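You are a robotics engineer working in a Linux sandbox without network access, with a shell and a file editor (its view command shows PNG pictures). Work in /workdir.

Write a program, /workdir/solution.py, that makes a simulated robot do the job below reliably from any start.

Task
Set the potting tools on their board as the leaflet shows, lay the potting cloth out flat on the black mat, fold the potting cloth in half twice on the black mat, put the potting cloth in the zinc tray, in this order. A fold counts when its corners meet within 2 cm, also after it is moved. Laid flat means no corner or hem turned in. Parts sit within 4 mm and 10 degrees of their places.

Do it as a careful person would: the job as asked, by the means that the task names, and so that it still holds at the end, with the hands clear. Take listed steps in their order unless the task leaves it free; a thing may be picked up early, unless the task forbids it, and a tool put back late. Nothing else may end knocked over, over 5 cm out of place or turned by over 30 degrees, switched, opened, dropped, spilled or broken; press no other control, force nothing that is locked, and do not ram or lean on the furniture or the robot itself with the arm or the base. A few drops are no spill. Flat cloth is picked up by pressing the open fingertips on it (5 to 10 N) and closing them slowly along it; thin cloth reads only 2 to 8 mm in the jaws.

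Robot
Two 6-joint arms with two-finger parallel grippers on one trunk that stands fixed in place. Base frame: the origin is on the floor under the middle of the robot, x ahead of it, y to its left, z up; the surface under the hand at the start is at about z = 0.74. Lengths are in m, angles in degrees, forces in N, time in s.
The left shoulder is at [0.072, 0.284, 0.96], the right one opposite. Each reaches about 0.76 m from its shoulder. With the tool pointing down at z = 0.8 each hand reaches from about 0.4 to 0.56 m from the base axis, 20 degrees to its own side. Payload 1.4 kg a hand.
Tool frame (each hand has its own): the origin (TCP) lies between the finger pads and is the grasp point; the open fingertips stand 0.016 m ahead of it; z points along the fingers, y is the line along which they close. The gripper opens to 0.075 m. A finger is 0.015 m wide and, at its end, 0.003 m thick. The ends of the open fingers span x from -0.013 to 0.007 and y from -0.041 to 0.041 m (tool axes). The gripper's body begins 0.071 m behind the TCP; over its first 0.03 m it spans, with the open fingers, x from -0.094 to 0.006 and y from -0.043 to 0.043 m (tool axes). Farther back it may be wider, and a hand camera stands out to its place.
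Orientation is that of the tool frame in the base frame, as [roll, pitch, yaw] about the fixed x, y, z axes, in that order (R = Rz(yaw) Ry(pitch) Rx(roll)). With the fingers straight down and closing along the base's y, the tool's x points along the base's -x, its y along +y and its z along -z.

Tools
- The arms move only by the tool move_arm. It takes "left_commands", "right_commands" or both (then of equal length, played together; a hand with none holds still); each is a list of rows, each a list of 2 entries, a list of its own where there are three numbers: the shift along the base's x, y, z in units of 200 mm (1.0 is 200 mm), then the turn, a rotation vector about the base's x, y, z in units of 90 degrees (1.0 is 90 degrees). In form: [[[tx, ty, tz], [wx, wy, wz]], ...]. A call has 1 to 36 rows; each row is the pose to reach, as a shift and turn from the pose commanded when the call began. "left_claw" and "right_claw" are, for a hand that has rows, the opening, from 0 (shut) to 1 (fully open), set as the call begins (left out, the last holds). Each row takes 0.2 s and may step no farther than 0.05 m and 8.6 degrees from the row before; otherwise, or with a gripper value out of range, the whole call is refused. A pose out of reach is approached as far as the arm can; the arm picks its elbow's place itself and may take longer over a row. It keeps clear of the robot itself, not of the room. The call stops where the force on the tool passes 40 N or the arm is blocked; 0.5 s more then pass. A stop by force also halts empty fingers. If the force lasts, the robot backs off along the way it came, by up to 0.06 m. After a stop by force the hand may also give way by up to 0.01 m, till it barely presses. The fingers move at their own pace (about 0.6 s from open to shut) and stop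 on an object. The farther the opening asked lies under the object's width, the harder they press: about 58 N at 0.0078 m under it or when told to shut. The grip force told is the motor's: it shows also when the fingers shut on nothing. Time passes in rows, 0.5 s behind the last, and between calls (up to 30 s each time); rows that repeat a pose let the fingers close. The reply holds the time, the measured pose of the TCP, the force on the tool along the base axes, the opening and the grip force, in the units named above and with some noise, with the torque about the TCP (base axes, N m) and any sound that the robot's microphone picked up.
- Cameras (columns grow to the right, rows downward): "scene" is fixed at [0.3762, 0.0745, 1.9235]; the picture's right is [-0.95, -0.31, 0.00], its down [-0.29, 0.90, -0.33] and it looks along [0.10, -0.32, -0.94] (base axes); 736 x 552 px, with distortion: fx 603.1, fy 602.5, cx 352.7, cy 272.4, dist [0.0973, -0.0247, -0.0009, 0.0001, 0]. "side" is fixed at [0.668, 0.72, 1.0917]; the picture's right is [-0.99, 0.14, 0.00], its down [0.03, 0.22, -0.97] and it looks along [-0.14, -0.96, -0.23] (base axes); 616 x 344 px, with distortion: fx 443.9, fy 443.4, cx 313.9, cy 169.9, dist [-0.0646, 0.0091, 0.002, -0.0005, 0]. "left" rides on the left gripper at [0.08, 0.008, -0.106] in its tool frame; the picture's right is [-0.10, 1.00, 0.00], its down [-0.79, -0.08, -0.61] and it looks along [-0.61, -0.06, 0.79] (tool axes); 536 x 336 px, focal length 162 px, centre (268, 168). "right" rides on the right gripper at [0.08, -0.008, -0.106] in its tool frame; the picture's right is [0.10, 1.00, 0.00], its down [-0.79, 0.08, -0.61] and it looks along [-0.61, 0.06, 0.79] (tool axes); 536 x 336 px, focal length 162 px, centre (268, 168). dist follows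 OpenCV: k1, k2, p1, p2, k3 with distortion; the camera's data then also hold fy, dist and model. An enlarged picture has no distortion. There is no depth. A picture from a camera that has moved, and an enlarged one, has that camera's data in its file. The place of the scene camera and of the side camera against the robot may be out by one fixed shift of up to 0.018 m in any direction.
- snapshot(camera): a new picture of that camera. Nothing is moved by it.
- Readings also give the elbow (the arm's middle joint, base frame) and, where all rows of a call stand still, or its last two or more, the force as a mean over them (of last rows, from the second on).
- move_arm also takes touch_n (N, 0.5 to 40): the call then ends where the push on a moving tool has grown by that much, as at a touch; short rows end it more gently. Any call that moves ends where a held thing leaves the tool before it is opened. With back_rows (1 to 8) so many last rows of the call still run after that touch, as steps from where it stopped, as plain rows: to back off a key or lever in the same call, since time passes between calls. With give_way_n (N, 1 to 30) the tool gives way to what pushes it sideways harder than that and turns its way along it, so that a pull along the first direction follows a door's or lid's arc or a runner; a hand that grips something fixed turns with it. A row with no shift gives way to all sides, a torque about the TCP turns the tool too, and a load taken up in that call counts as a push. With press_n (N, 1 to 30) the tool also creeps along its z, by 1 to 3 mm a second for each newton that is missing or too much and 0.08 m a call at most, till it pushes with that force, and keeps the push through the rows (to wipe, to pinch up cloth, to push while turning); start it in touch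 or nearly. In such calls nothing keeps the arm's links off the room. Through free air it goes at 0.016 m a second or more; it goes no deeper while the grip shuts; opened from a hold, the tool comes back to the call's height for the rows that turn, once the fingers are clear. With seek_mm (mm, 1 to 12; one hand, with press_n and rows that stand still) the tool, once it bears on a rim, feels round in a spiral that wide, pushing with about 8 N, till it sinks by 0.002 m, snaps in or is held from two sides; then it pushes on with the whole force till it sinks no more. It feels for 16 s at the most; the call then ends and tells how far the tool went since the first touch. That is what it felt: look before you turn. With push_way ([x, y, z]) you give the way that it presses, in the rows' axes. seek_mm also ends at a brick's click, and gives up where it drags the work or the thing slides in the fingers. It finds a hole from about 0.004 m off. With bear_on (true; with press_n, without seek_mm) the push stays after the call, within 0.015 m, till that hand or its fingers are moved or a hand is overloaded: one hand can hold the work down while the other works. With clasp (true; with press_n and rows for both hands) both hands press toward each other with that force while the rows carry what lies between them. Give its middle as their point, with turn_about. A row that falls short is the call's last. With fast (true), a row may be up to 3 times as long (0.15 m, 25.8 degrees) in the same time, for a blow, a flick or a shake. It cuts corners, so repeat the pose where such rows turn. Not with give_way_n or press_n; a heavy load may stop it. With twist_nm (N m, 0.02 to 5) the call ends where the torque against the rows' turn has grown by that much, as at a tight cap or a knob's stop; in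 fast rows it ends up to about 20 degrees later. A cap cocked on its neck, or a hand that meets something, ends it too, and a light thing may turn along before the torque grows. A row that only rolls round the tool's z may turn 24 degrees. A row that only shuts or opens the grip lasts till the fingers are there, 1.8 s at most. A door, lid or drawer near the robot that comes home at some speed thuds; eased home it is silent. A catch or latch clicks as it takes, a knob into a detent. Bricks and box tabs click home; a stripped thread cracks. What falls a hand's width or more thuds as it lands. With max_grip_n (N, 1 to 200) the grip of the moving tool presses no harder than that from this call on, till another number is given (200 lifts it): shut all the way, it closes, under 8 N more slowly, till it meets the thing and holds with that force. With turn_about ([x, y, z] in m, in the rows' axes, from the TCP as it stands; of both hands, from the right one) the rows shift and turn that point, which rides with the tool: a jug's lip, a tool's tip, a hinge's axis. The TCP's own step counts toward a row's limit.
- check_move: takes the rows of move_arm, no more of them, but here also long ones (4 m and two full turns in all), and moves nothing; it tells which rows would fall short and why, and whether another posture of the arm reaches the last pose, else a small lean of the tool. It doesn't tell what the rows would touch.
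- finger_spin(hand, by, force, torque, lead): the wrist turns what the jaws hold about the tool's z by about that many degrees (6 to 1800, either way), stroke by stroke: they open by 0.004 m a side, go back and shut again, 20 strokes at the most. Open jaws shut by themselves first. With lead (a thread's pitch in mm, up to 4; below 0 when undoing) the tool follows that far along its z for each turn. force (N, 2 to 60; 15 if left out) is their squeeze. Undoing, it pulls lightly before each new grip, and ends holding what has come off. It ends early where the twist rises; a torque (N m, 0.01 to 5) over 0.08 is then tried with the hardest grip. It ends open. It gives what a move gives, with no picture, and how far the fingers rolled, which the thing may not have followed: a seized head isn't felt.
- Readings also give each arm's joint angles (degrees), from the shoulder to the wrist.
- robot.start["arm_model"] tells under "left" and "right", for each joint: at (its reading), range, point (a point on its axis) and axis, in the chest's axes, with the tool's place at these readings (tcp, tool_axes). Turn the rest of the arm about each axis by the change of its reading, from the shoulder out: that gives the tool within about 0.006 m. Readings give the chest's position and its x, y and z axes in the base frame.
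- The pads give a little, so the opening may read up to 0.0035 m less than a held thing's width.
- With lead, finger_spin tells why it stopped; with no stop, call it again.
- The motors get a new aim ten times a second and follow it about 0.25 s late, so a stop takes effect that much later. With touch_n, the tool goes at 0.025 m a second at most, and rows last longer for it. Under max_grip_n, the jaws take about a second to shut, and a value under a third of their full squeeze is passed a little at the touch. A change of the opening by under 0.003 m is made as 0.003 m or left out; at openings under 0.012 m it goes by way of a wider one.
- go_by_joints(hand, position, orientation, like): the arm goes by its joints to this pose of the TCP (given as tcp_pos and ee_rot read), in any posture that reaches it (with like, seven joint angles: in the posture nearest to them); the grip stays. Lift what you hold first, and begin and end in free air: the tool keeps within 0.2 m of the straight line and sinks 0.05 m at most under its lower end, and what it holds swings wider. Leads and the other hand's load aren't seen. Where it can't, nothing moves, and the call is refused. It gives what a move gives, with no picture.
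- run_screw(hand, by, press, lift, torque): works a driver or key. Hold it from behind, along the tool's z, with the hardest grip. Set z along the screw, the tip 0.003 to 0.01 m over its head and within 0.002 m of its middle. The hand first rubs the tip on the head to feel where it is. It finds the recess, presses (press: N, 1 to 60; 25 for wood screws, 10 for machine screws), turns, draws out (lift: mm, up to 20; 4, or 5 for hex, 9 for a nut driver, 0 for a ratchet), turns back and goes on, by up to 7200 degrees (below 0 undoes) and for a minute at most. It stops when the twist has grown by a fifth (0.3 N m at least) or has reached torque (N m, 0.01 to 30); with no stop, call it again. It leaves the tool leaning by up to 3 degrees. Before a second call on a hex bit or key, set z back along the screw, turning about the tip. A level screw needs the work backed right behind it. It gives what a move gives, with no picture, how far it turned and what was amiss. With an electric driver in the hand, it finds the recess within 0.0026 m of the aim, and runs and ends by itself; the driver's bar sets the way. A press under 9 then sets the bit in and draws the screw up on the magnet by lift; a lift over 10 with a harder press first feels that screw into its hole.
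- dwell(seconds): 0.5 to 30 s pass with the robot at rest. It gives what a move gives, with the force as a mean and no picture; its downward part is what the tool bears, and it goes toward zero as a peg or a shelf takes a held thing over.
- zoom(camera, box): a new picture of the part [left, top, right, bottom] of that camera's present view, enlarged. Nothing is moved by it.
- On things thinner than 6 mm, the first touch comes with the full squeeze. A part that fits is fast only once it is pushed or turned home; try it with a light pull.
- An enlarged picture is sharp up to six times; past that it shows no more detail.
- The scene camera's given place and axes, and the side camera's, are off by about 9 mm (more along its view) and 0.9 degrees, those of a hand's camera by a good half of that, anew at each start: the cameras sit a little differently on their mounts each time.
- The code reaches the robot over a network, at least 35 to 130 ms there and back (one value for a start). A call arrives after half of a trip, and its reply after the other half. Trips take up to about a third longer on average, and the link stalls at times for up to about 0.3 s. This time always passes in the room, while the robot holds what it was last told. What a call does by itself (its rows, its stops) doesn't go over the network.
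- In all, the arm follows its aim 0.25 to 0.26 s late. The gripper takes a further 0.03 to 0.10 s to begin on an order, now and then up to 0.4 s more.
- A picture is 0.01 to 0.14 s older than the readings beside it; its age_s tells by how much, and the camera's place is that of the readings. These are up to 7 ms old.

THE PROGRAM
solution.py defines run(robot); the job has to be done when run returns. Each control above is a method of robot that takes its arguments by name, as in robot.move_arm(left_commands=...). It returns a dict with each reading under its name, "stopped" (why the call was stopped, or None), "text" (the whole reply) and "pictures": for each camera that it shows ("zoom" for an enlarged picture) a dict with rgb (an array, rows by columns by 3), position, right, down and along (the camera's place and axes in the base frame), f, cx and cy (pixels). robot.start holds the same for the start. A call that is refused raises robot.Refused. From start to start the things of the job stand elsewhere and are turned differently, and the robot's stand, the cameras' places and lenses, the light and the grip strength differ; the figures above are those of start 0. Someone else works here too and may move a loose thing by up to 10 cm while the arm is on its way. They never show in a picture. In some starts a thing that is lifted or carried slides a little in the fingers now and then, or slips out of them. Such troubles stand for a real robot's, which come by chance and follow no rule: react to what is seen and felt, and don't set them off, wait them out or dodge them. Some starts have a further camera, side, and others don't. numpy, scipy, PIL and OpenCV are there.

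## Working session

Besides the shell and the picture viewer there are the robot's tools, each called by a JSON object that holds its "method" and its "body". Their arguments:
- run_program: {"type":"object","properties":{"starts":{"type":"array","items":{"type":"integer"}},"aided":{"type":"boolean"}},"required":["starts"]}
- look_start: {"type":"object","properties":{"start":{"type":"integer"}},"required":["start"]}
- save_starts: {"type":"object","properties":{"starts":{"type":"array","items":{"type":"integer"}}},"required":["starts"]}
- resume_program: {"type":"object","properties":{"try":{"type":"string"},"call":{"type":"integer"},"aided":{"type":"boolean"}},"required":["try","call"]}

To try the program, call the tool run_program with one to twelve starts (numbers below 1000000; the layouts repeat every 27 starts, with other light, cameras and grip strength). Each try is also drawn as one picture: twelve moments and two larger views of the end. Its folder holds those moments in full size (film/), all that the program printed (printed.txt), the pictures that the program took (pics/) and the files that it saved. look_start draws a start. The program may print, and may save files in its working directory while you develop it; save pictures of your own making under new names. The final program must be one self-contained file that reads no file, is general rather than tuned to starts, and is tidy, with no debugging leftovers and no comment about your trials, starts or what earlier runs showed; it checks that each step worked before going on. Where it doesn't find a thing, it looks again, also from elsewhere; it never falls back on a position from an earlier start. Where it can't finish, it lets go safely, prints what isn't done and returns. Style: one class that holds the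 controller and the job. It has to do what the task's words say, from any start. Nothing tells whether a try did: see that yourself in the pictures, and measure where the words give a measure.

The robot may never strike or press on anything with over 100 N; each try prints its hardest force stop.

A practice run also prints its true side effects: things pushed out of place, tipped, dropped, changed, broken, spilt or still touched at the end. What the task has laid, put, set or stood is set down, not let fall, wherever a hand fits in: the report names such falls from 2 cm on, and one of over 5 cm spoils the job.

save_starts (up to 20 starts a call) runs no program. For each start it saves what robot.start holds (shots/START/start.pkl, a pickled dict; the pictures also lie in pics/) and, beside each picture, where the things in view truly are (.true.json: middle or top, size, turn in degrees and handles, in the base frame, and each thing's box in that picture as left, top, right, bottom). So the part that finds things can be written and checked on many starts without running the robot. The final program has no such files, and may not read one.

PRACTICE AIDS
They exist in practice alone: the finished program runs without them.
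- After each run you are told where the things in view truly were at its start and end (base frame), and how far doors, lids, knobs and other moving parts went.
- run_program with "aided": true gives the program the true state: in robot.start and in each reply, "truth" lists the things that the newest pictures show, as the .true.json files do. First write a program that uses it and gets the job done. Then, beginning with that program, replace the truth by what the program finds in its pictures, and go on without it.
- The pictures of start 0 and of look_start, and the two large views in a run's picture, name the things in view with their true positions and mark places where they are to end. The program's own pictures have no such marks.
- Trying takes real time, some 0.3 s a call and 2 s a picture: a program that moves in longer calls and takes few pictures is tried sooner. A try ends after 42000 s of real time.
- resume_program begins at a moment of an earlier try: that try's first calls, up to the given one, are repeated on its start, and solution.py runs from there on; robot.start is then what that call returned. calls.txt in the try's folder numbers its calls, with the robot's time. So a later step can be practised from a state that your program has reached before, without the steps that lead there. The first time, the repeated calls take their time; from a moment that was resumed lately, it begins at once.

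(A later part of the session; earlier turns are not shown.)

View /workdir/tmp/m.png

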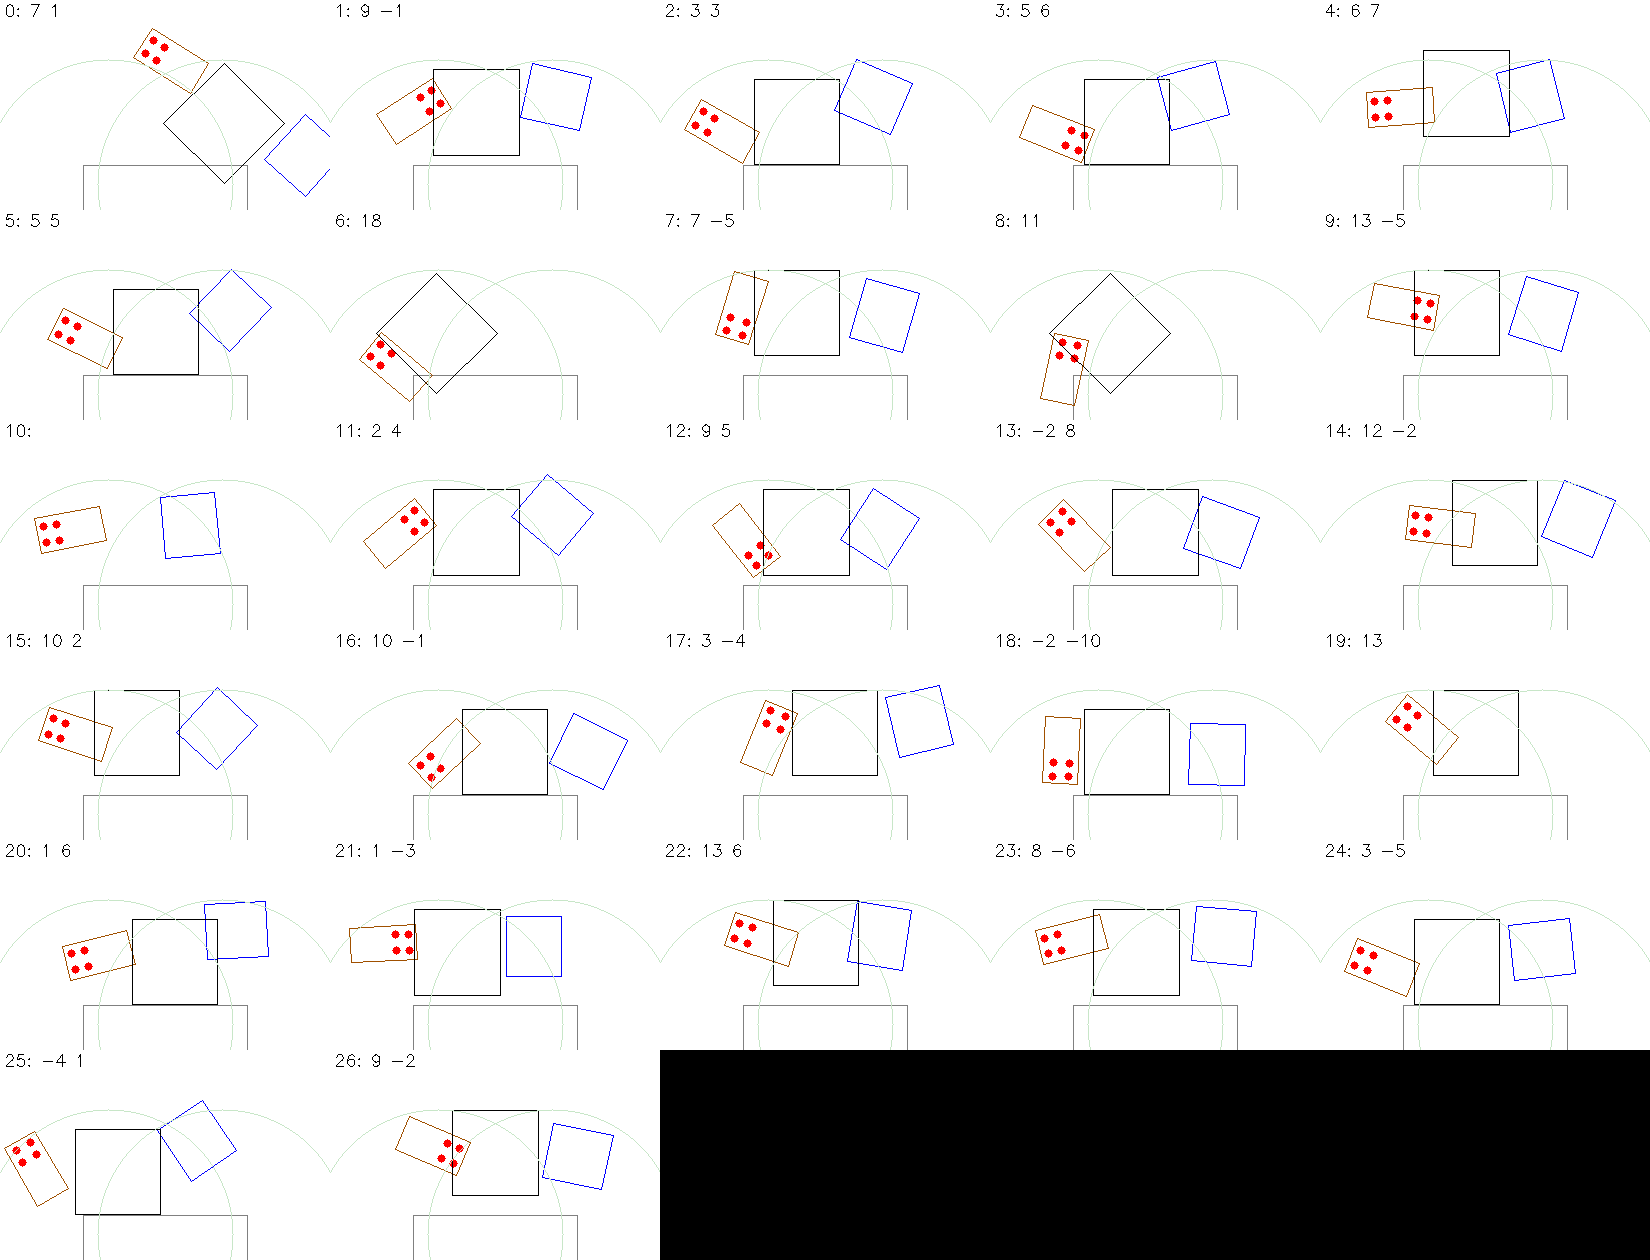

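```bash
cd /workdir && sed -n 75,125p src/f_items.py | cut -c1-220; cat > exp/s1.py <<'EOF'
def run(robot):
    j=PottingJob(Counted(robot))
    j.park(); j.survey(); m=j.calibrate(); log('calib %.1f'%m.max()); checkpoint(j)
    def tb():
        j.robot.snapshot(camera='scene');t=j.robot.truth['tool board'];return np.r_[np.array(t['centre'])*1e3,t['yaw']]
    j.review()
    h='left';F=j.table_frame()
    for force,d in ((10,.04),(18,.04),(14,-.04),(22,-.04)):
        by=F[:3,1]*d
        best=None
        for y in (-.03,-.07,-.11):
            p=apply(j.board,[-.04,y,0])
            T,c=j.pinch_options(h,p[:2],heading(j.board[:,1]),.037,0.0,[pose(p=by)])
            T[:,2,3]+=BOARD_Z-MAT_Z
            s,r=j.pose_quality(h,T,.037,('table','board','right'));s=np.minimum(s,j.angles_for(h,pose(p=by)@T)[1])
            c=4*(1+T[:,2,2])+4*np.maximum(.25-s,0)+50*((s<.03)|(r<.006))+abs(y)
            if best is None or c.min()<best[0]: best=(c.min(),T[c.argmin()])
        T=best[1];j.travel(h,shifted(T,.05*UP),.037,still=0);b0=tb()
        j.touch_down(h,T,.037,force);p0=j.tip(h);log('press',force,'cost %.1f'%best[0],j.reading[h+'_ft_force'])
        for k in range(3):
            left=(by-(j.tip(h)-p0))*[1,1,0]
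            if norm(left)<.004: break
            W=j.where(h);j.aim[h]=j.motor_angles(h)
            j.play({h:j.line(h,shifted(W,left),.008)},**j.push(h,force))
            log('  tip',np.round((j.tip(h)-p0)*1e3,1),'board',np.round(tb()-b0,1),j.reading[h+'_ft_force'])
        j.regain_aim(h);log('  relax',np.round((j.tip(h)-p0)*1e3,1),j.reading[h+'_ft_force'])
        j.follow({h:[shifted(j.where(h),.05*UP)]},.015);log('  up',np.round((j.tip(h)-p0)*1e3,1),'board',np.round(tb()-b0,1))
        j.park();j.track_furniture(j.picture('scene'))
    times(j)
EOF
./mk.sh clib ilib s1
```

```text
def shaft(end):
    return lying(lathed([(41, 1.9), (end, 1.9)], 8))


WELL_DEPTH, SLOT_DEPTH, SLOT_X = 0.012, 0.006, -0.040
BOTTLE_GRIP, GRIP_DEPTH = 0.061, 0.0055
SPOUT = np.vstack([lying(lathed([(1, 2)], 6)) + [0, 0, 0.1145], lying(lathed([(19, 1.8)], 6)) + [0, 0, 0.1235]])
# In the order of the leaflet's steps.
KIT = [
    upright("air blower", (0.041, 0.136), [
        ("orange", lathed([(13, 17), (18, 20.3), (23, 22.5), (30, 24.2), (39, 24.6), (48, 24.0), (55, 21.5), (73, 7.3)])),
        ("black", lathed([(0, 17.5), (13, 17.5)])), ("black", lathed([(73, 7.3), (82, 3)], 12)),
        ("black", lathed([(82, 3), (111, 1.7)], 8))], 0.046, 0.049, 10),
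    upright("squeeze bottle", (-0.043, 0.136), [
        ("grey", lathed([(0, 19.5), (2.5, 21), (64, 21), (80, 11)])), ("black", lathed([(80, 11), (91, 11), (97, 3)], 16)),
        ("black", lathed([(97, 2), (112, 2)], 6)), ("black", SPOUT)], BOTTLE_GRIP, 0.042, 10, spout_turned),
    upright("twine spool", (0.041, 0.066), [
        ("tan", lathed([(45, 19), (50, 19)])), ("tan", lathed([(5, 17.7), (45, 17.7)])), ("tan", lathed([(0, 19), (5, 19)]))],
        0.036, 0.036, 16),
    upright("powder tub", (-0.043, 0.066), [
        ("green", lathed([(36.3, 25), (46, 25), (47, 24)])), ("green+grey", lathed([(0, 23), (2, 23.8), (36.3, 24.2)]))],
        0.036, 0.05, 14),
    hand_tool("white fork", "white", [shaft(72), flat_head([(72, 7), (107, 7)], 2)]),
    hand_tool("purple dibber", "purple", [shaft(90), shaft(103)]),
    hand_tool("blue brush", "blue", [flat_head([(62, 8), (99, 11), (102, 0)], 5), flat_head([(39, 8), (62, 8)], 6)], "wood+tan"),
    hand_tool("yellow rake", "yellow", [shaft(74), flat_head([(74, 13), (104, 13)], 18) + [0, 0, 0.003]]),
    hand_tool("red spade", "red", [shaft(59), flat_head([(60, 11), (106, 11)], 3)]),
]


def convex_outline(cam, T, part):
    """The part's corner points that make its outline in this camera, in order, and their pixels."""
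    pixels = project(cam, apply(T, part.points)).astype(np.float32)
    hull = cv2.convexHull(pixels, returnPoints=False)[:, 0]
    return part.points[hull], pixels[hull]


def silhouette(cam, T, item, step=0.0025):
    """The stretches of an item's coloured parts' outlines that its other parts leave in view."""
    eye = apply(inverse(T), cam.T[:3, 3])
    outlines = [convex_outline(cam, T, part) for part in item.parts]
    edges = []
    for part, (corners, _) in zip(item.parts, outlines):
        if part.colour is None:
            continue
        sides = np.roll(corners, -1, 0) - corners
        lengths = np.linalg.norm(np.cross(sides, unit(corners[0] - eye)), axis=1) + 1e-9
        at = np.arange(step / 2, lengths.sum(), step)
        k = np.searchsorted(lengths.cumsum(), at)
```

{"method": "run_program", "body": {"starts": [9,12], "aided": true}}

```text
start 9: the program ran to its end; ended at 168 s after 122 calls; force stops 1, the hardest at 59 N; side effects: none; picture: runs/034_start9/film.png
truly, at the start (base frame, m): tool board middle [0.521, 0.43, 0.752], turned 169.0 degrees; red mini spade middle [0.52, -0.365, 0.753], turned 73.0 degrees; yellow mini rake middle [0.365, -0.318, 0.754], turned 73.0 degrees; blue mini brush middle [0.571, -0.383, 0.753], turned 73.0 degrees; purple mini dibber middle [0.416, -0.334, 0.753], turned 73.0 degrees; white mini fork middle [0.469, -0.349, 0.753], turned 73.0 degrees; squeeze bottle middle [0.543, -0.236, 0.807], turned -17.0 degrees; air blower middle [0.613, -0.258, 0.8], turned -17.0 degrees; sealed powder tub middle [0.472, -0.214, 0.767], turned -17.0 degrees; twine spool middle [0.401, -0.191, 0.769], turned -17.0 degrees; potting cloth middle [0.445, 0.136, 0.766], its own corners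 [[0.351, 0.218, 0.743], [0.434, 0.151, 0.743], [0.53, 0.026, 0.744], [0.39, 0.205, 0.759]], 19% lying open; black mat top [0.486, 0.15, 0.742], turned -90.0 degrees; kit tray top [0.482, -0.306, 0.744], turned -17.0 degrees; zinc tray middle [0.482, -0.306, 0.748], turned -17.0 degrees
truly, at the end (base frame, m): tool board middle [0.518, 0.423, 0.752], turned 167.0 degrees; red mini spade middle [0.52, -0.365, 0.753], turned 73.0 degrees; yellow mini rake middle [0.365, -0.318, 0.754], turned 73.0 degrees; blue mini brush middle [0.571, -0.383, 0.753], turned 73.0 degrees; purple mini dibber middle [0.416, -0.334, 0.753], turned 73.0 degrees; white mini fork middle [0.469, -0.349, 0.753], turned 73.0 degrees; squeeze bottle middle [0.543, -0.236, 0.807], turned -17.0 degrees; air blower middle [0.613, -0.258, 0.8], turned -17.0 degrees; sealed powder tub middle [0.472, -0.214, 0.767], turned -17.0 degrees; twine spool middle [0.401, -0.191, 0.769], turned -17.0 degrees; potting cloth middle [0.445, 0.136, 0.766], its own corners [[0.351, 0.218, 0.743], [0.434, 0.151, 0.743], [0.53, 0.026, 0.744], [0.39, 0.205, 0.759]], 19% lying open; black mat top [0.486, 0.15, 0.742], turned -90.0 degrees; kit tray top [0.482, -0.306, 0.744], turned -17.0 degrees

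start 12: the program ran to its end; ended at 191 s after 131 calls; force stops 1, the hardest at 47 N; side effects: none; picture: runs/034_start12/film.png
truly, at the start (base frame, m): tool board middle [0.394, 0.416, 0.751], turned 128.0 degrees; red mini spade middle [0.436, -0.219, 0.754], turned -123.0 degrees; yellow mini rake middle [0.574, -0.305, 0.755], turned -123.0 degrees; blue mini brush middle [0.392, -0.188, 0.755], turned -123.0 degrees; purple mini dibber middle [0.528, -0.276, 0.754], turned -123.0 degrees; white mini fork middle [0.482, -0.249, 0.754], turned -123.0 degrees; squeeze bottle middle [0.381, -0.339, 0.808], turned 147.0 degrees; air blower middle [0.318, -0.299, 0.801], turned 147.0 degrees; sealed powder tub middle [0.443, -0.378, 0.768], turned 147.0 degrees; twine spool middle [0.505, -0.418, 0.769], turned 147.0 degrees; potting cloth middle [0.521, 0.046, 0.768], its own corners [[0.431, 0.112, 0.759], [0.511, 0.044, 0.743], [0.631, -0.031, 0.746], [0.46, 0.081, 0.789]], 18% lying open; black mat top [0.436, 0.1, 0.742], turned -90.0 degrees; kit tray top [0.457, -0.287, 0.745], turned 147.0 degrees; zinc tray middle [0.457, -0.287, 0.749], turned 147.0 degrees
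truly, at the end (base frame, m): tool board middle [0.388, 0.419, 0.751], turned 124.0 degrees; red mini spade middle [0.436, -0.219, 0.754], turned -123.0 degrees; yellow mini rake middle [0.574, -0.305, 0.755], turned -123.0 degrees; blue mini brush middle [0.392, -0.188, 0.755], turned -123.0 degrees; purple mini dibber middle [0.528, -0.276, 0.754], turned -123.0 degrees; white mini fork middle [0.482, -0.249, 0.754], turned -123.0 degrees; squeeze bottle middle [0.381, -0.339, 0.808], turned 147.0 degrees; air blower middle [0.318, -0.299, 0.801], turned 147.0 degrees; sealed powder tub middle [0.443, -0.378, 0.768], turned 147.0 degrees; twine spool middle [0.505, -0.418, 0.769], turned 147.0 degrees; potting cloth middle [0.521, 0.046, 0.768], its own corners [[0.431, 0.112, 0.759], [0.511, 0.044, 0.743], [0.631, -0.031, 0.746], [0.46, 0.081, 0.789]], 18% lying open; black mat top [0.436, 0.1, 0.742], turned -90.0 degrees; kit tray top [0.457, -0.287, 0.745], turned 147.0 degrees
```

```bash
cd /workdir; for d in runs/034*; do echo $d; grep -v "seek\|board share\|tray score" $d/dev.txt | cut -c1-200; done
```

```text
runs/034_start12
calib 2.3
CHECKPOINT  call 45 clock 87.7
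press 10 cost 0.0 [-2.6, 0.4, 12.7]
  tip [-1.   7.   1.9] board [0. 0. 0. 0.] [-2.6, -7.2, 17.6]
   [stop] 60 stopped in row 6 (left hand): the force on the tool passed its limit a
  tip [ 6.2 30.9 -0.9] board [0. 1. 0. 0.] [0.8, 0.7, 1.0]
  tip [ 5.2 33.5 -1.6] board [0. 1. 0. 0.] [3.3, -1.4, 5.3]
  relax [ 5.1 32.1 -1.4] [-1.6, -0.4, 1.4]
  up [ 6.  32.5 48.7] board [0. 1. 0. 0.]
press 18 cost 0.0 [2.6, -0.1, 23.0]
  tip [-0.4  5.1  2. ] board [0. 0. 0. 0.] [-1.5, -8.2, 26.9]
  tip [-0.6  8.1  4.5] board [0. 0. 0. 0.] [0.6, -12.6, 28.7]
  tip [-6.4 68.9  3.7] board [-7. 61.  0. -2.] [-0.7, -8.0, 24.3]
  relax [-5.7 65.2  7.8] [-0.4, -1.5, 4.7]
  up [-4.9 66.1 56.4] board [-7. 61.  0. -2.]
press 14 cost 0.0 [0.5, 1.2, 16.6]
  tip [ 1.2 -8.3  2.3] board [0. 0. 0. 0.] [0.0, 7.7, 14.5]
  tip [ -0.2 -59.9  -3.5] board [  1. -22.   0.  -1.] [0.9, 5.5, 10.9]
  tip [ -1.2 -56.   -4.6] board [  1. -22.   0.  -1.] [0.9, 0.2, 16.9]
  relax [ -0.7 -55.2  -2.1] [0.7, -0.6, 4.1]
  up [ -1.9 -55.3  47.9] board [  1. -22.   0.  -1.]
press 22 cost 0.0 [0.4, 1.4, 24.4]
  tip [ 0.4 -3.8  2.3] board [0. 0. 0. 0.] [0.9, 11.2, 23.0]
  tip [ -0.3 -46.6   3.4] board [  0. -37.   0.  -1.] [1.7, 10.5, 20.7]
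  tip [  1.1 -45.6   4.2] board [  0. -37.   0.  -1.] [1.5, 7.2, 21.4]
  relax [  2.  -41.8   7.9] [0.0, -0.2, 4.4]
  up [  3.  -42.6  57.9] board [  0. -37.   0.  -1.]
real {'go_by_joints': 4, 'move_arm': 90, 'snapshot': 32, 'dwell': 2, 'zoom': 2, 'move_armP': 23} cpu 8
runs/034_start9
calib 3.0
CHECKPOINT  call 45 clock 77.4
press 10 cost 0.2 [0.3, 0.1, 15.9]
  tip [-0.8 11.1  1.6] board [0. 0. 0. 0.] [-3.4, -6.2, 14.5]
  tip [-0.5 38.1 -4.3] board [0. 0. 0. 0.] [-2.3, -7.4, 14.2]
  relax [ 3.9 34.2  3.5] [-5.6, -2.7, -0.4]
  up [ 1.6 35.3 56.2] board [0. 0. 0. 0.]
press 18 cost 0.2 [2.6, 1.2, 22.6]
  tip [-0.2  6.3  2.1] board [0. 0. 0. 0.] [-2.1, -6.1, 22.4]
   [stop] 78 stopped in row 6 (left hand): the force on the tool passed its limit a
  tip [ 0.3 28.8  2.9] board [0. 0. 0. 0.] [2.6, 2.0, 4.7]
  tip [-0.6 30.6  2.5] board [0. 0. 0. 0.] [4.6, -0.1, 9.4]
  relax [-0.3 28.7  3.7] [-3.9, -0.5, 1.8]
  up [ 0.9 27.9 53.1] board [0. 0. 0. 0.]
press 14 cost 0.1 [2.6, -0.2, 17.8]
  tip [ 0.5 -7.3  1.3] board [0. 0. 0. 0.] [2.3, 5.6, 17.0]
  tip [ 16.3 -35.8  -1.7] board [ 0. -1.  0. -1.] [2.7, 7.5, 9.9]
  tip [  9.8 -42.4  -1.6] board [-3. -7.  0. -2.] [5.2, 6.4, 10.1]
  relax [ 12.5 -38.5   1.7] [-0.2, -1.2, 3.7]
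  up [ 13.6 -38.4  50.4] board [-3. -7.  0. -2.]
press 22 cost 0.1 [3.3, 0.8, 24.7]
  tip [-0.9 -7.8  1.3] board [0. 0. 0. 0.] [2.1, 6.1, 24.1]
  tip [ -3.7 -32.5  -3.1] board [0. 0. 0. 0.] [0.9, 9.3, 21.8]
  tip [ -1.4 -32.6  -1.5] board [0. 0. 0. 0.] [-2.3, 10.5, 23.1]
  relax [ -0.  -26.5   4.5] [-1.1, 0.3, 4.1]
  up [  0.7 -26.9  55.6] board [0. 0. 0. 0.]
real {'go_by_joints': 4, 'move_arm': 78, 'snapshot': 29, 'dwell': 2, 'zoom': 3, 'move_armP': 22} cpu 8
```

```bash
cd /workdir
ls runs | tr '\n' ' '; cat > t40.py <<'EOF'
exec(open('dev.py').read())
ims=[]
for d in sorted(glob.glob('runs/022*')):
    row=[]
    for f in sorted(glob.glob(d+'/v_*.pkl'))[1:]:
        v=pickle.load(open(f,'rb'));V=cloth_view(v['origin'],v['tones'].astype(np.float32),v['unk'])
        im=draw_view(v['rgb'],V,v['truth']['own_corners'],False)[90:-90,90:-90].copy();cv2.putText(im,'%s %.2f %.2f'%(d[14:]+f[-6:-4],v['truth']['lies_open'],V.share),(5,22),0,.8,(255,255,0),2)
        row.append(cv2.resize(im,(380,380),interpolation=cv2.INTER_AREA))
    ims.append(np.hstack((row+[row[0]*0]*5)[:5]))
save('tmp/m.png',np.vstack(ims))
EOF
python t40.py
```

```text
003_start0 004_start0 005_start1 006_start1 006_start23 007_start1 008_start1 008_start6 008_start8 009_start28 010_start1 011_start1 012_start1 013_start1 014_start1 014_start13 014_start16 014_start26 015_start1 016_start1 017_start1 018_start1 019_start1 020_start1 021_start1 022_start1 022_start11 022_start13 022_start16 022_start17 022_start2 022_start20 022_start23 022_start26 022_start5 023_start1 024_start2 025_start2 026_start2 027_start2 028_start2 029_start2 030_start1 031_start1 031_start16 031_start9 032_start16 033_start1 033_start12 033_start14 033_start15 033_start3 033_start4 033_start7 033_start9 034_start12 034_start9 
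```

View /workdir/tmp/m.png

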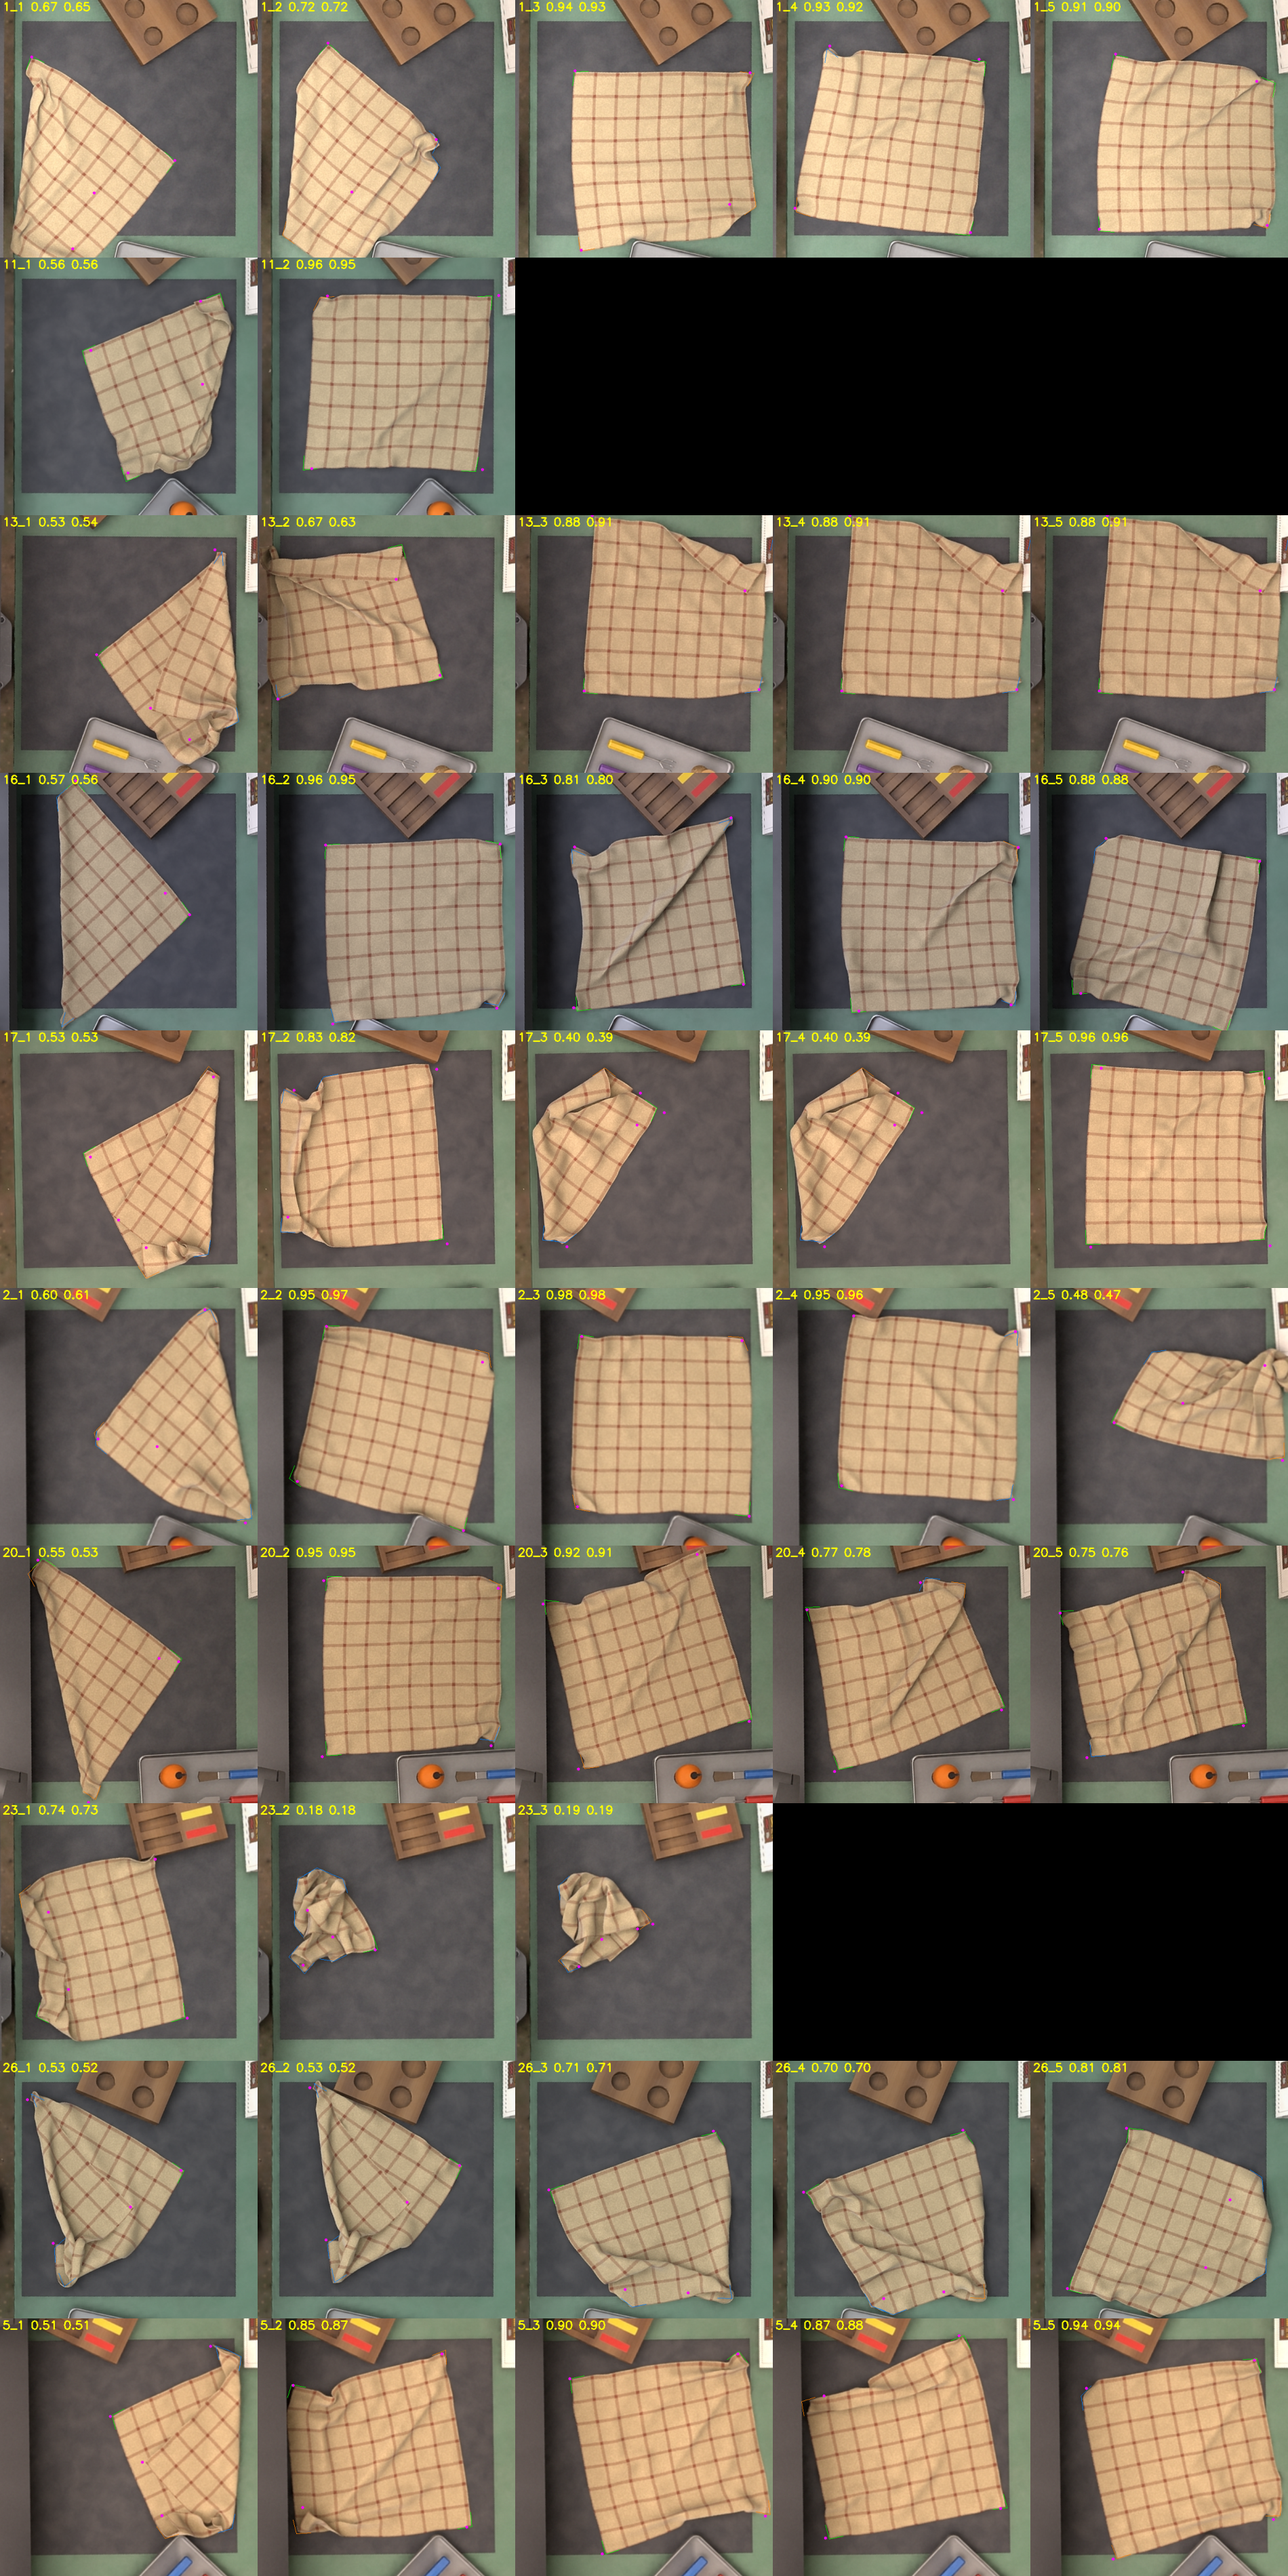

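```bash
cd /workdir && cp -r src tmp/src_ctx8 && cat > src/m_room.py <<'EOF'

    # ------------------------------------------------------------ making room on the mat

    def intrusion(self, T, half):
        """How far the board or the tray, at this pose, reaches onto the mat from its side."""
        P = apply(inverse(self.table_frame()) @ T, box_outline((0, 0), half, 0.005)[0])
        return MAT_HALF[1] - (np.sign(P[:, 1].mean()) * P[np.abs(P[:, 0]) < MAT_HALF[0] - 0.01, 1]).min(initial=1)

    def off_table(self, T, half):
        """How far the board or the tray, at this pose, is from standing safely on the table and clear of the leaflet."""
        x, y, _ = apply(inverse(self.table_frame()), T[:3, 3])
        leaflet = distance_to(self.furniture()["leaflet"][0], apply(T, box_outline((0, 0), half, 0.02)[0])).min()
        return max(0.0, -0.15 - x, abs(y) - 0.6, 0.01 - leaflet)

    def haul(self, hand, start, by):
        """Moves the tool on against a load, with the motors leading by as much as the joints trail; tells whether it got there."""
        lead, count = np.zeros(6), math.ceil(norm(by) / 0.012)
        for s in np.minimum(np.arange(1, count + 4) / count, 1):
            goal = shifted(start, s * np.asarray(by))
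            q = self.angles_for(hand, goal)[0]
            stopped, miss = self.play({hand: [q + lead]}), norm(pose_change(self.where(hand), goal)[0])
            if stopped or miss > 0.04 or (s == 1 and miss < 0.003):
                break
            lead += 0.7 * (q - self.motor_angles(hand) - self.errors[hand][6:12] * self.sense[hand])
        log('   haul', hand, np.round(np.asarray(by) * 1e3), 'miss %.1f' % (miss * 1e3), np.degrees(lead).round(1), self.reading[hand + '_ft_force'])  # DEV
        return miss < 0.006

    def plan_shove(self, by):
        """How shut fingers push the board by a shift, along a line through its middle."""
        way, best = unit(by), NS(cost=math.inf)
        local = way @ self.board[:3, :2]
        k = np.argmax(np.abs(local) / BOARD_HALF)
        normal, depth = self.board[:3, k] * np.sign(local[k]), BOARD_HALF[k] / abs(local[k])
        if abs(local[k]) < 0.88 or depth * abs(local[1 - k]) > BOARD_HALF[1 - k] - 0.025:
            return best
        point, balls = lift_to(self.board[:3, 3] - depth * way, MAT_Z + 0.006), hand_balls(0.0)
        for hand in HANDS:
            T = tip_poses(turn(heading(point - SHOULDER[hand]) * UP) @ STANCES, point)
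            T = T[T[:, 2, 2] < -0.55]
            centres = placed(T, balls[:, :3]) - point
            ahead = np.where(centres[..., 2] + point[2] < BOARD_Z + 0.4 * balls[:, 3], centres @ normal + balls[:, 3], -1)
            contact = centres[np.arange(len(T)), ahead.argmax(1)] + balls[ahead.argmax(1), 3:] * normal
            T[:, :2, 3] -= (contact + SHOVE_RUN * way)[:, :2]
            slack, room = self.pose_quality(hand, np.concatenate([T, pose(p=0.06 * UP) @ T, pose(p=SHOVE_RUN * way) @ T]), 0.0,
                                            ("table", "board", "heap", OTHER[hand]))
            slack = np.minimum(slack.reshape(3, -1).min(0), self.angles_for(hand, pose(p=by + 0.02 * way) @ T)[1])
            room = room.reshape(3, -1).min(0)
            cost = (1 + T[:, 2, 2] + 40 * ahead.max(1) + 4 * np.maximum(0.25 - slack, 0) + 60 * np.maximum(0.03 - room, 0)
                    + 3 * (1 - abs(local[k])) + 50 * ((slack < 0.04) | (room < 0.012)))
            if cost.min() < best.cost:
                best = NS(cost=float(cost.min()), hand=hand, pose=T[cost.argmin()], by=by)
        return best

    def shove(self, plan):
        hand = plan.hand
        self.travel(hand, shifted(plan.pose, 0.07 * UP), 0.0, still=3)
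        fit = self.fit_board(self.picture("scene"), self.board, [1e-5, 1e-5, 0.03, 0.01, 0.01, 1e-5], (6, 3, 2))
        log('   shove', hand, np.round(plan.by * 1e3), 'cost %.1f' % plan.cost, 'lean %.0f' % np.degrees(np.arccos(-plan.pose[2, 2])), 'share %.2f' % fit.share, fit.good)  # DEV
        if fit.share > 0.5 and not self.follow({hand: [plan.pose]}, 0.015):
            self.haul(hand, plan.pose, plan.by + SHOVE_RUN * unit(plan.by))
            self.regain_aim(hand)
        back = shifted(self.where(hand), -0.012 * unit(plan.by))
        self.follow({hand: [back, shifted(back, 0.07 * UP)]}, 0.02, still=0)
        self.park()
        self.track_furniture(self.picture("scene"), ours=True)

    def plan_board_return(self):
        """The easiest push that brings the board back to about where it stood."""
        away = (self.homes["board"] - self.board)[:3, 3] * [1, 1, 0]
        ends = [np.zeros(3)] + [0.027 * np.r_[direction(heading(away) + a), 0] for a in np.radians([180, 140, -140, 100, -100])]
        return min((self.plan_shove(away + end) for end in ends[1:] + ends[:1]), key=lambda plan: plan.cost + 5 * norm(plan.by))

    def plan_board_aside(self):
        """The best push of the empty board off the mat: a short one, or one that can be undone when it is full."""
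        board, poses, options = self.board, self.poses, []

        def unfit(T):
            wells = np.linalg.norm([(T @ item.seat)[:2, 3] - SHOULDER["left"][:2] for item in KIT], axis=1).max()
            return 30 * max(self.intrusion(T, BOARD_HALF) - 0.015, 0) + 100 * self.off_table(T, BOARD_HALF) + 60 * max(wells - 0.62, 0)

        for a, length in itertools.product(np.radians(np.arange(-60, 61, 7.5)), np.arange(0.018, 0.16, 0.0075)):
            by = length * np.r_[direction(heading(self.table_frame()[:, 1]) + a), 0]
            far = norm((shifted(board, by) - self.homes["board"])[:2, 3]) > STRAY
            if not far or self.intrusion(shifted(board, by), BOARD_HALF) > 0.008:
                options.append((unfit(shifted(board, by)) + 4 * length + 0.3 * far, far, by))
        for _, far, by in sorted((o for o in options if o[0] < unfit(board) - 0.2), key=lambda o: o[0]):
            plan = self.plan_shove(by)
            if plan.cost < 50 and far:
                self.board = shifted(board, by + 0.01 * unit(by))
                self.poses = {item.name: self.board @ item.seat for item in KIT}
                plan.cost += 50 * (self.plan_board_return().cost > 3.5)
                self.board, self.poses = board, poses
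            if plan.cost < 50:
                return plan
        return None

    def clear_board(self):
        for _ in range(3):
            plan = self.plan_board_aside()
            if plan is None:
                break
            self.shove(plan)

    def drag_tray(self, by):
        """Takes the tray by the rim that faces the mat, lifts that over the mat's edge and draws the tray by a shift."""
        options = []
        for hand, (k, sign), aside in itertools.product(HANDS, itertools.product((0, 1), (1, -1)), (0, 0.03, -0.03, 0.07, -0.07)):
            normal = sign * self.tray[:3, k]
            if normal @ self.table_frame()[:3, 1] > 0.45:
                point = self.tray[:3, 3] + normal * (TRAY_HALF[k] - 0.002) + aside * self.tray[:3, 1 - k]
                T, cost = self.pinch_options(hand, point, heading(normal), RIM_GAP, 0.0, [pose(p=by)], TRAY_Z + 0.003)
                options.append((cost.min() + 12 * abs(aside) + 6 * (1 - abs(normal @ unit(by))), hand, T[cost.argmin()]))
        cost, hand, T = min(options, key=lambda o: o[0])
        log('   drag tray', hand, np.round(by * 1e3), 'cost %.1f' % cost)  # DEV
        if cost < 50:
            self.travel(hand, shifted(T, 0.06 * UP), RIM_GAP, still=3)
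            if norm((find_tray(self.picture("scene"), self.tray)[0] - self.tray)[:2, 3]) < 0.02 and not self.follow({hand: [T]}, 0.012):
                self.settle(hand, T, 0.002, 2)
                self.work_jaws([hand], 0, 2, max_grip_n=45)
                log('   rim', self.gap(hand), np.round((self.where(hand) - T)[:3, 3] * 1e3, 1))  # DEV
                if 0.001 < self.gap(hand) < 0.008:
                    start = self.where(hand)
                    self.haul(hand, start, 0.008 * UP)
                    self.haul(hand, shifted(start, 0.008 * UP), by)
                    self.follow({hand: [shifted(self.where(hand), -0.008 * UP)]}, 0.005, free=False)
            self.let_go([hand], RIM_GAP)
        self.park()
        self.track_furniture(self.picture("scene"), ours=True)

    def clear_tray(self):
        """Draws the empty tray away until the cloth has room between it and the board."""
        F = self.table_frame()
        for _ in range(3):
            wanted = min(-0.015, 0.02 - self.intrusion(self.board, BOARD_HALF) - 0.03)
            if self.intrusion(self.tray, TRAY_HALF) < wanted + 0.025:
                break
            shifts = [length * sign * self.tray[:3, k] for k, sign in itertools.product((0, 1), (1, -1)) for length in np.arange(0.02, 0.2, 0.01)
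                      if sign * self.tray[:3, k] @ F[:3, 1] < -0.45]
            self.drag_tray(min(shifts, key=lambda by: 5 * max(self.intrusion(shifted(self.tray, by), TRAY_HALF) - wanted, 0)
                               + norm(by) + 20 * self.off_table(shifted(self.tray, by), TRAY_HALF)))

    def strayed(self, name):
        return (self.homes[name] - getattr(self, name))[:3, 3] * [1, 1, 0]

    def return_furniture(self):
        """Puts tray and board back where they stood; tells whether both are there."""
        for _ in range(4):
            if norm(self.strayed("tray")) > STRAY - 0.012:
                self.drag_tray(self.strayed("tray"))
        for _ in range(5):
            plan = norm(self.strayed("board")) > STRAY + 0.004 and self.plan_board_return()
            if plan and plan.cost < 50:
                self.shove(plan)
        return max(norm(self.strayed(name)) for name in self.homes) < 0.05
EOF
python - <<'EOF'
import re
def sub(f,a,b,n=1):
    s=open(f).read();assert a in s,(f,a);open(f,'w').write(s.replace(a,b,n))
sub('src/k_items.py','''    def track_furniture(self, cam):
        """Follows the board and the tray in a scene picture, in case they were moved."""
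        level = [1e-5, 1e-5, 0.03, 0.01, 0.01, 1e-5]
''','''    def track_furniture(self, cam, ours=False):
        """Follows the board and the tray in a scene picture; where someone else has put them is their place from then on."""
        level, before = [1e-5, 1e-5, 0.03, 0.01, 0.01, 1e-5], {"board": self.board, "tray": self.tray}
''')
sub('src/k_items.py','''        self.tray = tray

''','''        self.tray = tray
        for name, T in before.items():
            shift = (getattr(self, name) - T)[:3, 3]
            self.homes[name] = shifted(self.homes.get(name, T), shift * (norm(shift) > 0.035 and not ours))

''')
sub('src/g_arms.py','self.ground, self.heap = None, []','self.ground, self.heap, self.homes = None, [], {}')
sub('src/d_space.py','''def solid(T''','''STRAY, SHOVE_RUN, RIM_GAP = 0.041, 0.012, 0.034


def solid(T''')
sub('src/p_cloth.py','play=0.2, moves=()):','play=0.2, moves=(), height=MAT_Z):')
sub('src/p_cloth.py','lift_to(point, MAT_Z))\n        slack','lift_to(point, height))\n        slack')
EOF
cat > t41.py <<'EOF'
exec(open('mock.py').read())
VERB=False
for i in (map(int,sys.argv[1:]) if sys.argv[1:] else range(27)):
    t=layout(i)
    if not all(k in t for k in ('zinc tray','black mat')): continue
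    j,t=mock_job(i);j.homes={'board':j.board,'tray':j.tray};t0=time.time()
    a=j.intrusion(j.board,BOARD_HALF);p=j.plan_board_aside();o=''
    if p:
        j.board=shifted(j.board,p.by);o='%s by %s cost %.1f lean %.0f'%(p.hand,np.round(p.by*100,1)[:2],p.cost,np.degrees(np.arccos(-p.pose[2,2])))
        if norm(p.by)>STRAY:
            j.poses={it.name:j.board@it.seat for it in KIT};r=j.plan_board_return();o+=' | back %s cost %.1f lean %.0f'%(np.round(r.by*100,1)[:2],r.cost,np.degrees(np.arccos(-r.pose[2,2])))
    b=j.intrusion(j.tray,TRAY_HALF);got=[]
    def dt(by): got.append(by);j.tray=shifted(j.tray,by)
    j.drag_tray=dt;j.clear_tray()
    print(i,'board %.0f -> %.0f'%(a*100,j.intrusion(j.board,BOARD_HALF)*100),o,'|| tray %.0f -> %.0f'%(b*100,j.intrusion(j.tray,TRAY_HALF)*100),[np.round(g*100)[:2].tolist() for g in got],'%.0fs'%(time.time()-t0))
EOF
python t41.py
```

```text
0 board -1 -> -1  || tray -5 -> -5 [] 0sTraceback (most recent call last):
  File "/workdir/t41.py", line 7, in <module>
    a=j.intrusion(j.board,BOARD_HALF);p=j.plan_board_aside();o=''
                                        ~~~~~~~~~~~~~~~~~~^^
  File "/workdir/tmp/_all.py", line 1958, in plan_board_aside
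    plan.cost += 50 * (self.plan_board_return().cost > 3.5)
                       ~~~~~~~~~~~~~~~~~~~~~~^^
  File "/workdir/tmp/_all.py", line 1938, in plan_board_return
    return min((self.plan_shove(away + end) for end in ends[1:] + ends[:1]), key=lambda plan: plan.cost + 5 * norm(plan.by))
  File "/workdir/tmp/_all.py", line 1938, in <lambda>
    return min((self.plan_shove(away + end) for end in ends[1:] + ends[:1]), key=lambda plan: plan.cost + 5 * norm(plan.by))
                                                                                                                   ^^^^^^^
AttributeError: 'types.SimpleNamespace' object has no attribute 'by'
```

```bash
cd /workdir && ls src && sed -i 's/way, best = unit(by), NS(cost=math.inf)/way, best = unit(by), NS(cost=math.inf, by=by)/' src/m_room.py && grep -n "STRAY" src/d_space.py && timeout 550 python t41.py
```

```text
a_geom.py
b_vision.py
c_body.py
d_space.py
e_cloth_vision.py
f_items.py
g_arms.py
h_plan.py
k_items.py
m_room.py
p_cloth.py
q_fold.py
5:STRAY, SHOVE_RUN, RIM_GAP = 0.041, 0.012, 0.034
0 board -1 -> -1  || tray -5 -> -5 [] 0s
1 board 9 -> 1 left by [-2.2  8.3] cost 0.3 lean 22 | back [ 3.4 -5.8] cost 1.0 lean 23 || tray -1 -> -1 [] 1s
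2 board 3 -> 1 left by [1.3 1.3] cost 0.6 lean 23 || tray 3 -> -3 [[-2.0, -6.0]] 0s
3 board 5 -> 1 left by [0.5 4. ] cost 0.3 lean 22 || tray 6 -> -2 [[2.0, -8.0]] 0s
4 board 6 -> 2 left by [0. 4.] cost 0.2 lean 22 || tray 7 -> -3 [[2.0, -10.0]] 0s
5 board 5 -> 1 left by [2.  3.5] cost 0.3 lean 27 || tray 5 -> -2 [[-7.0, -7.0]] 0s
7 board 7 -> 1 left by [1.6 6.1] cost 0.2 lean 22 | back [-2.8 -3.6] cost 1.1 lean 38 || tray -5 -> -5 [] 1s
9 board 13 -> 4 left by [-12.1   9.3] cost 0.8 lean 27 | back [11.6 -6.7] cost 0.4 lean 23 || tray -5 -> -5 [] 1s
11 board 2 -> 2  || tray 4 -> -3 [[-6.0, -7.0]] 0s
12 board 9 -> 1 left by [-2.   7.5] cost 0.4 lean 23 | back [ 3.2 -5.1] cost 0.2 lean 23 || tray 5 -> -2 [[-4.0, -7.0]] 1s
13 board -2 -> -2  || tray 8 -> -2 [[-3.0, -9.0]] 0s
14 board 12 -> 1 left by [ 1.4 10.7] cost 0.2 lean 22 | back [-1.1 -8. ] cost 0.8 lean 27 || tray -2 -> -2 [] 1s
15 board 10 -> 1 left by [-8.2  8.2] cost 0.6 lean 8 | back [ 6.3 -6.3] cost 0.7 lean 23 || tray 2 -> -3 [[-4.0, -4.0]] 1s
16 board 10 -> 1 left by [3.6 8.6] cost 0.5 lean 22 | back [-2.5 -6.1] cost 0.5 lean 8 || tray -1 -> -1 [] 1s
17 board 3 -> 1 left by [1.3 1.3] cost 0.4 lean 22 || tray -4 -> -4 [] 0s
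18 board -2 -> -2  || tray -10 -> -10 [] 0s
20 board 1 -> 1  || tray 6 -> -3 [[0.0, -9.0]] 0s
21 board 1 -> 1  || tray -3 -> -3 [] 0s
22 board 13 -> 1 left by [ 1.6 12.2] cost 0.2 lean 23 | back [  0.4 -10.4] cost 1.3 lean 38 || tray 6 -> -2 [[-1.0, -8.0]] 1s
23 board 8 -> 1 left by [0.  6.3] cost 0.3 lean 22 | back [ 1.7 -4.2] cost 0.9 lean 27 || tray -6 -> -6 [] 1s
24 board 3 -> 1 left by [1.1 1.4] cost 0.4 lean 22 || tray -5 -> -5 [] 0s
25 board -4 -> -4  || tray 2 -> -2 [[2.0, -2.0]] 0s
26 board 9 -> 1 left by [1.  7.7] cost 0.3 lean 23 | back [-0.7 -5.1] cost 1.8 lean 32 || tray -2 -> -2 [] 0s
```

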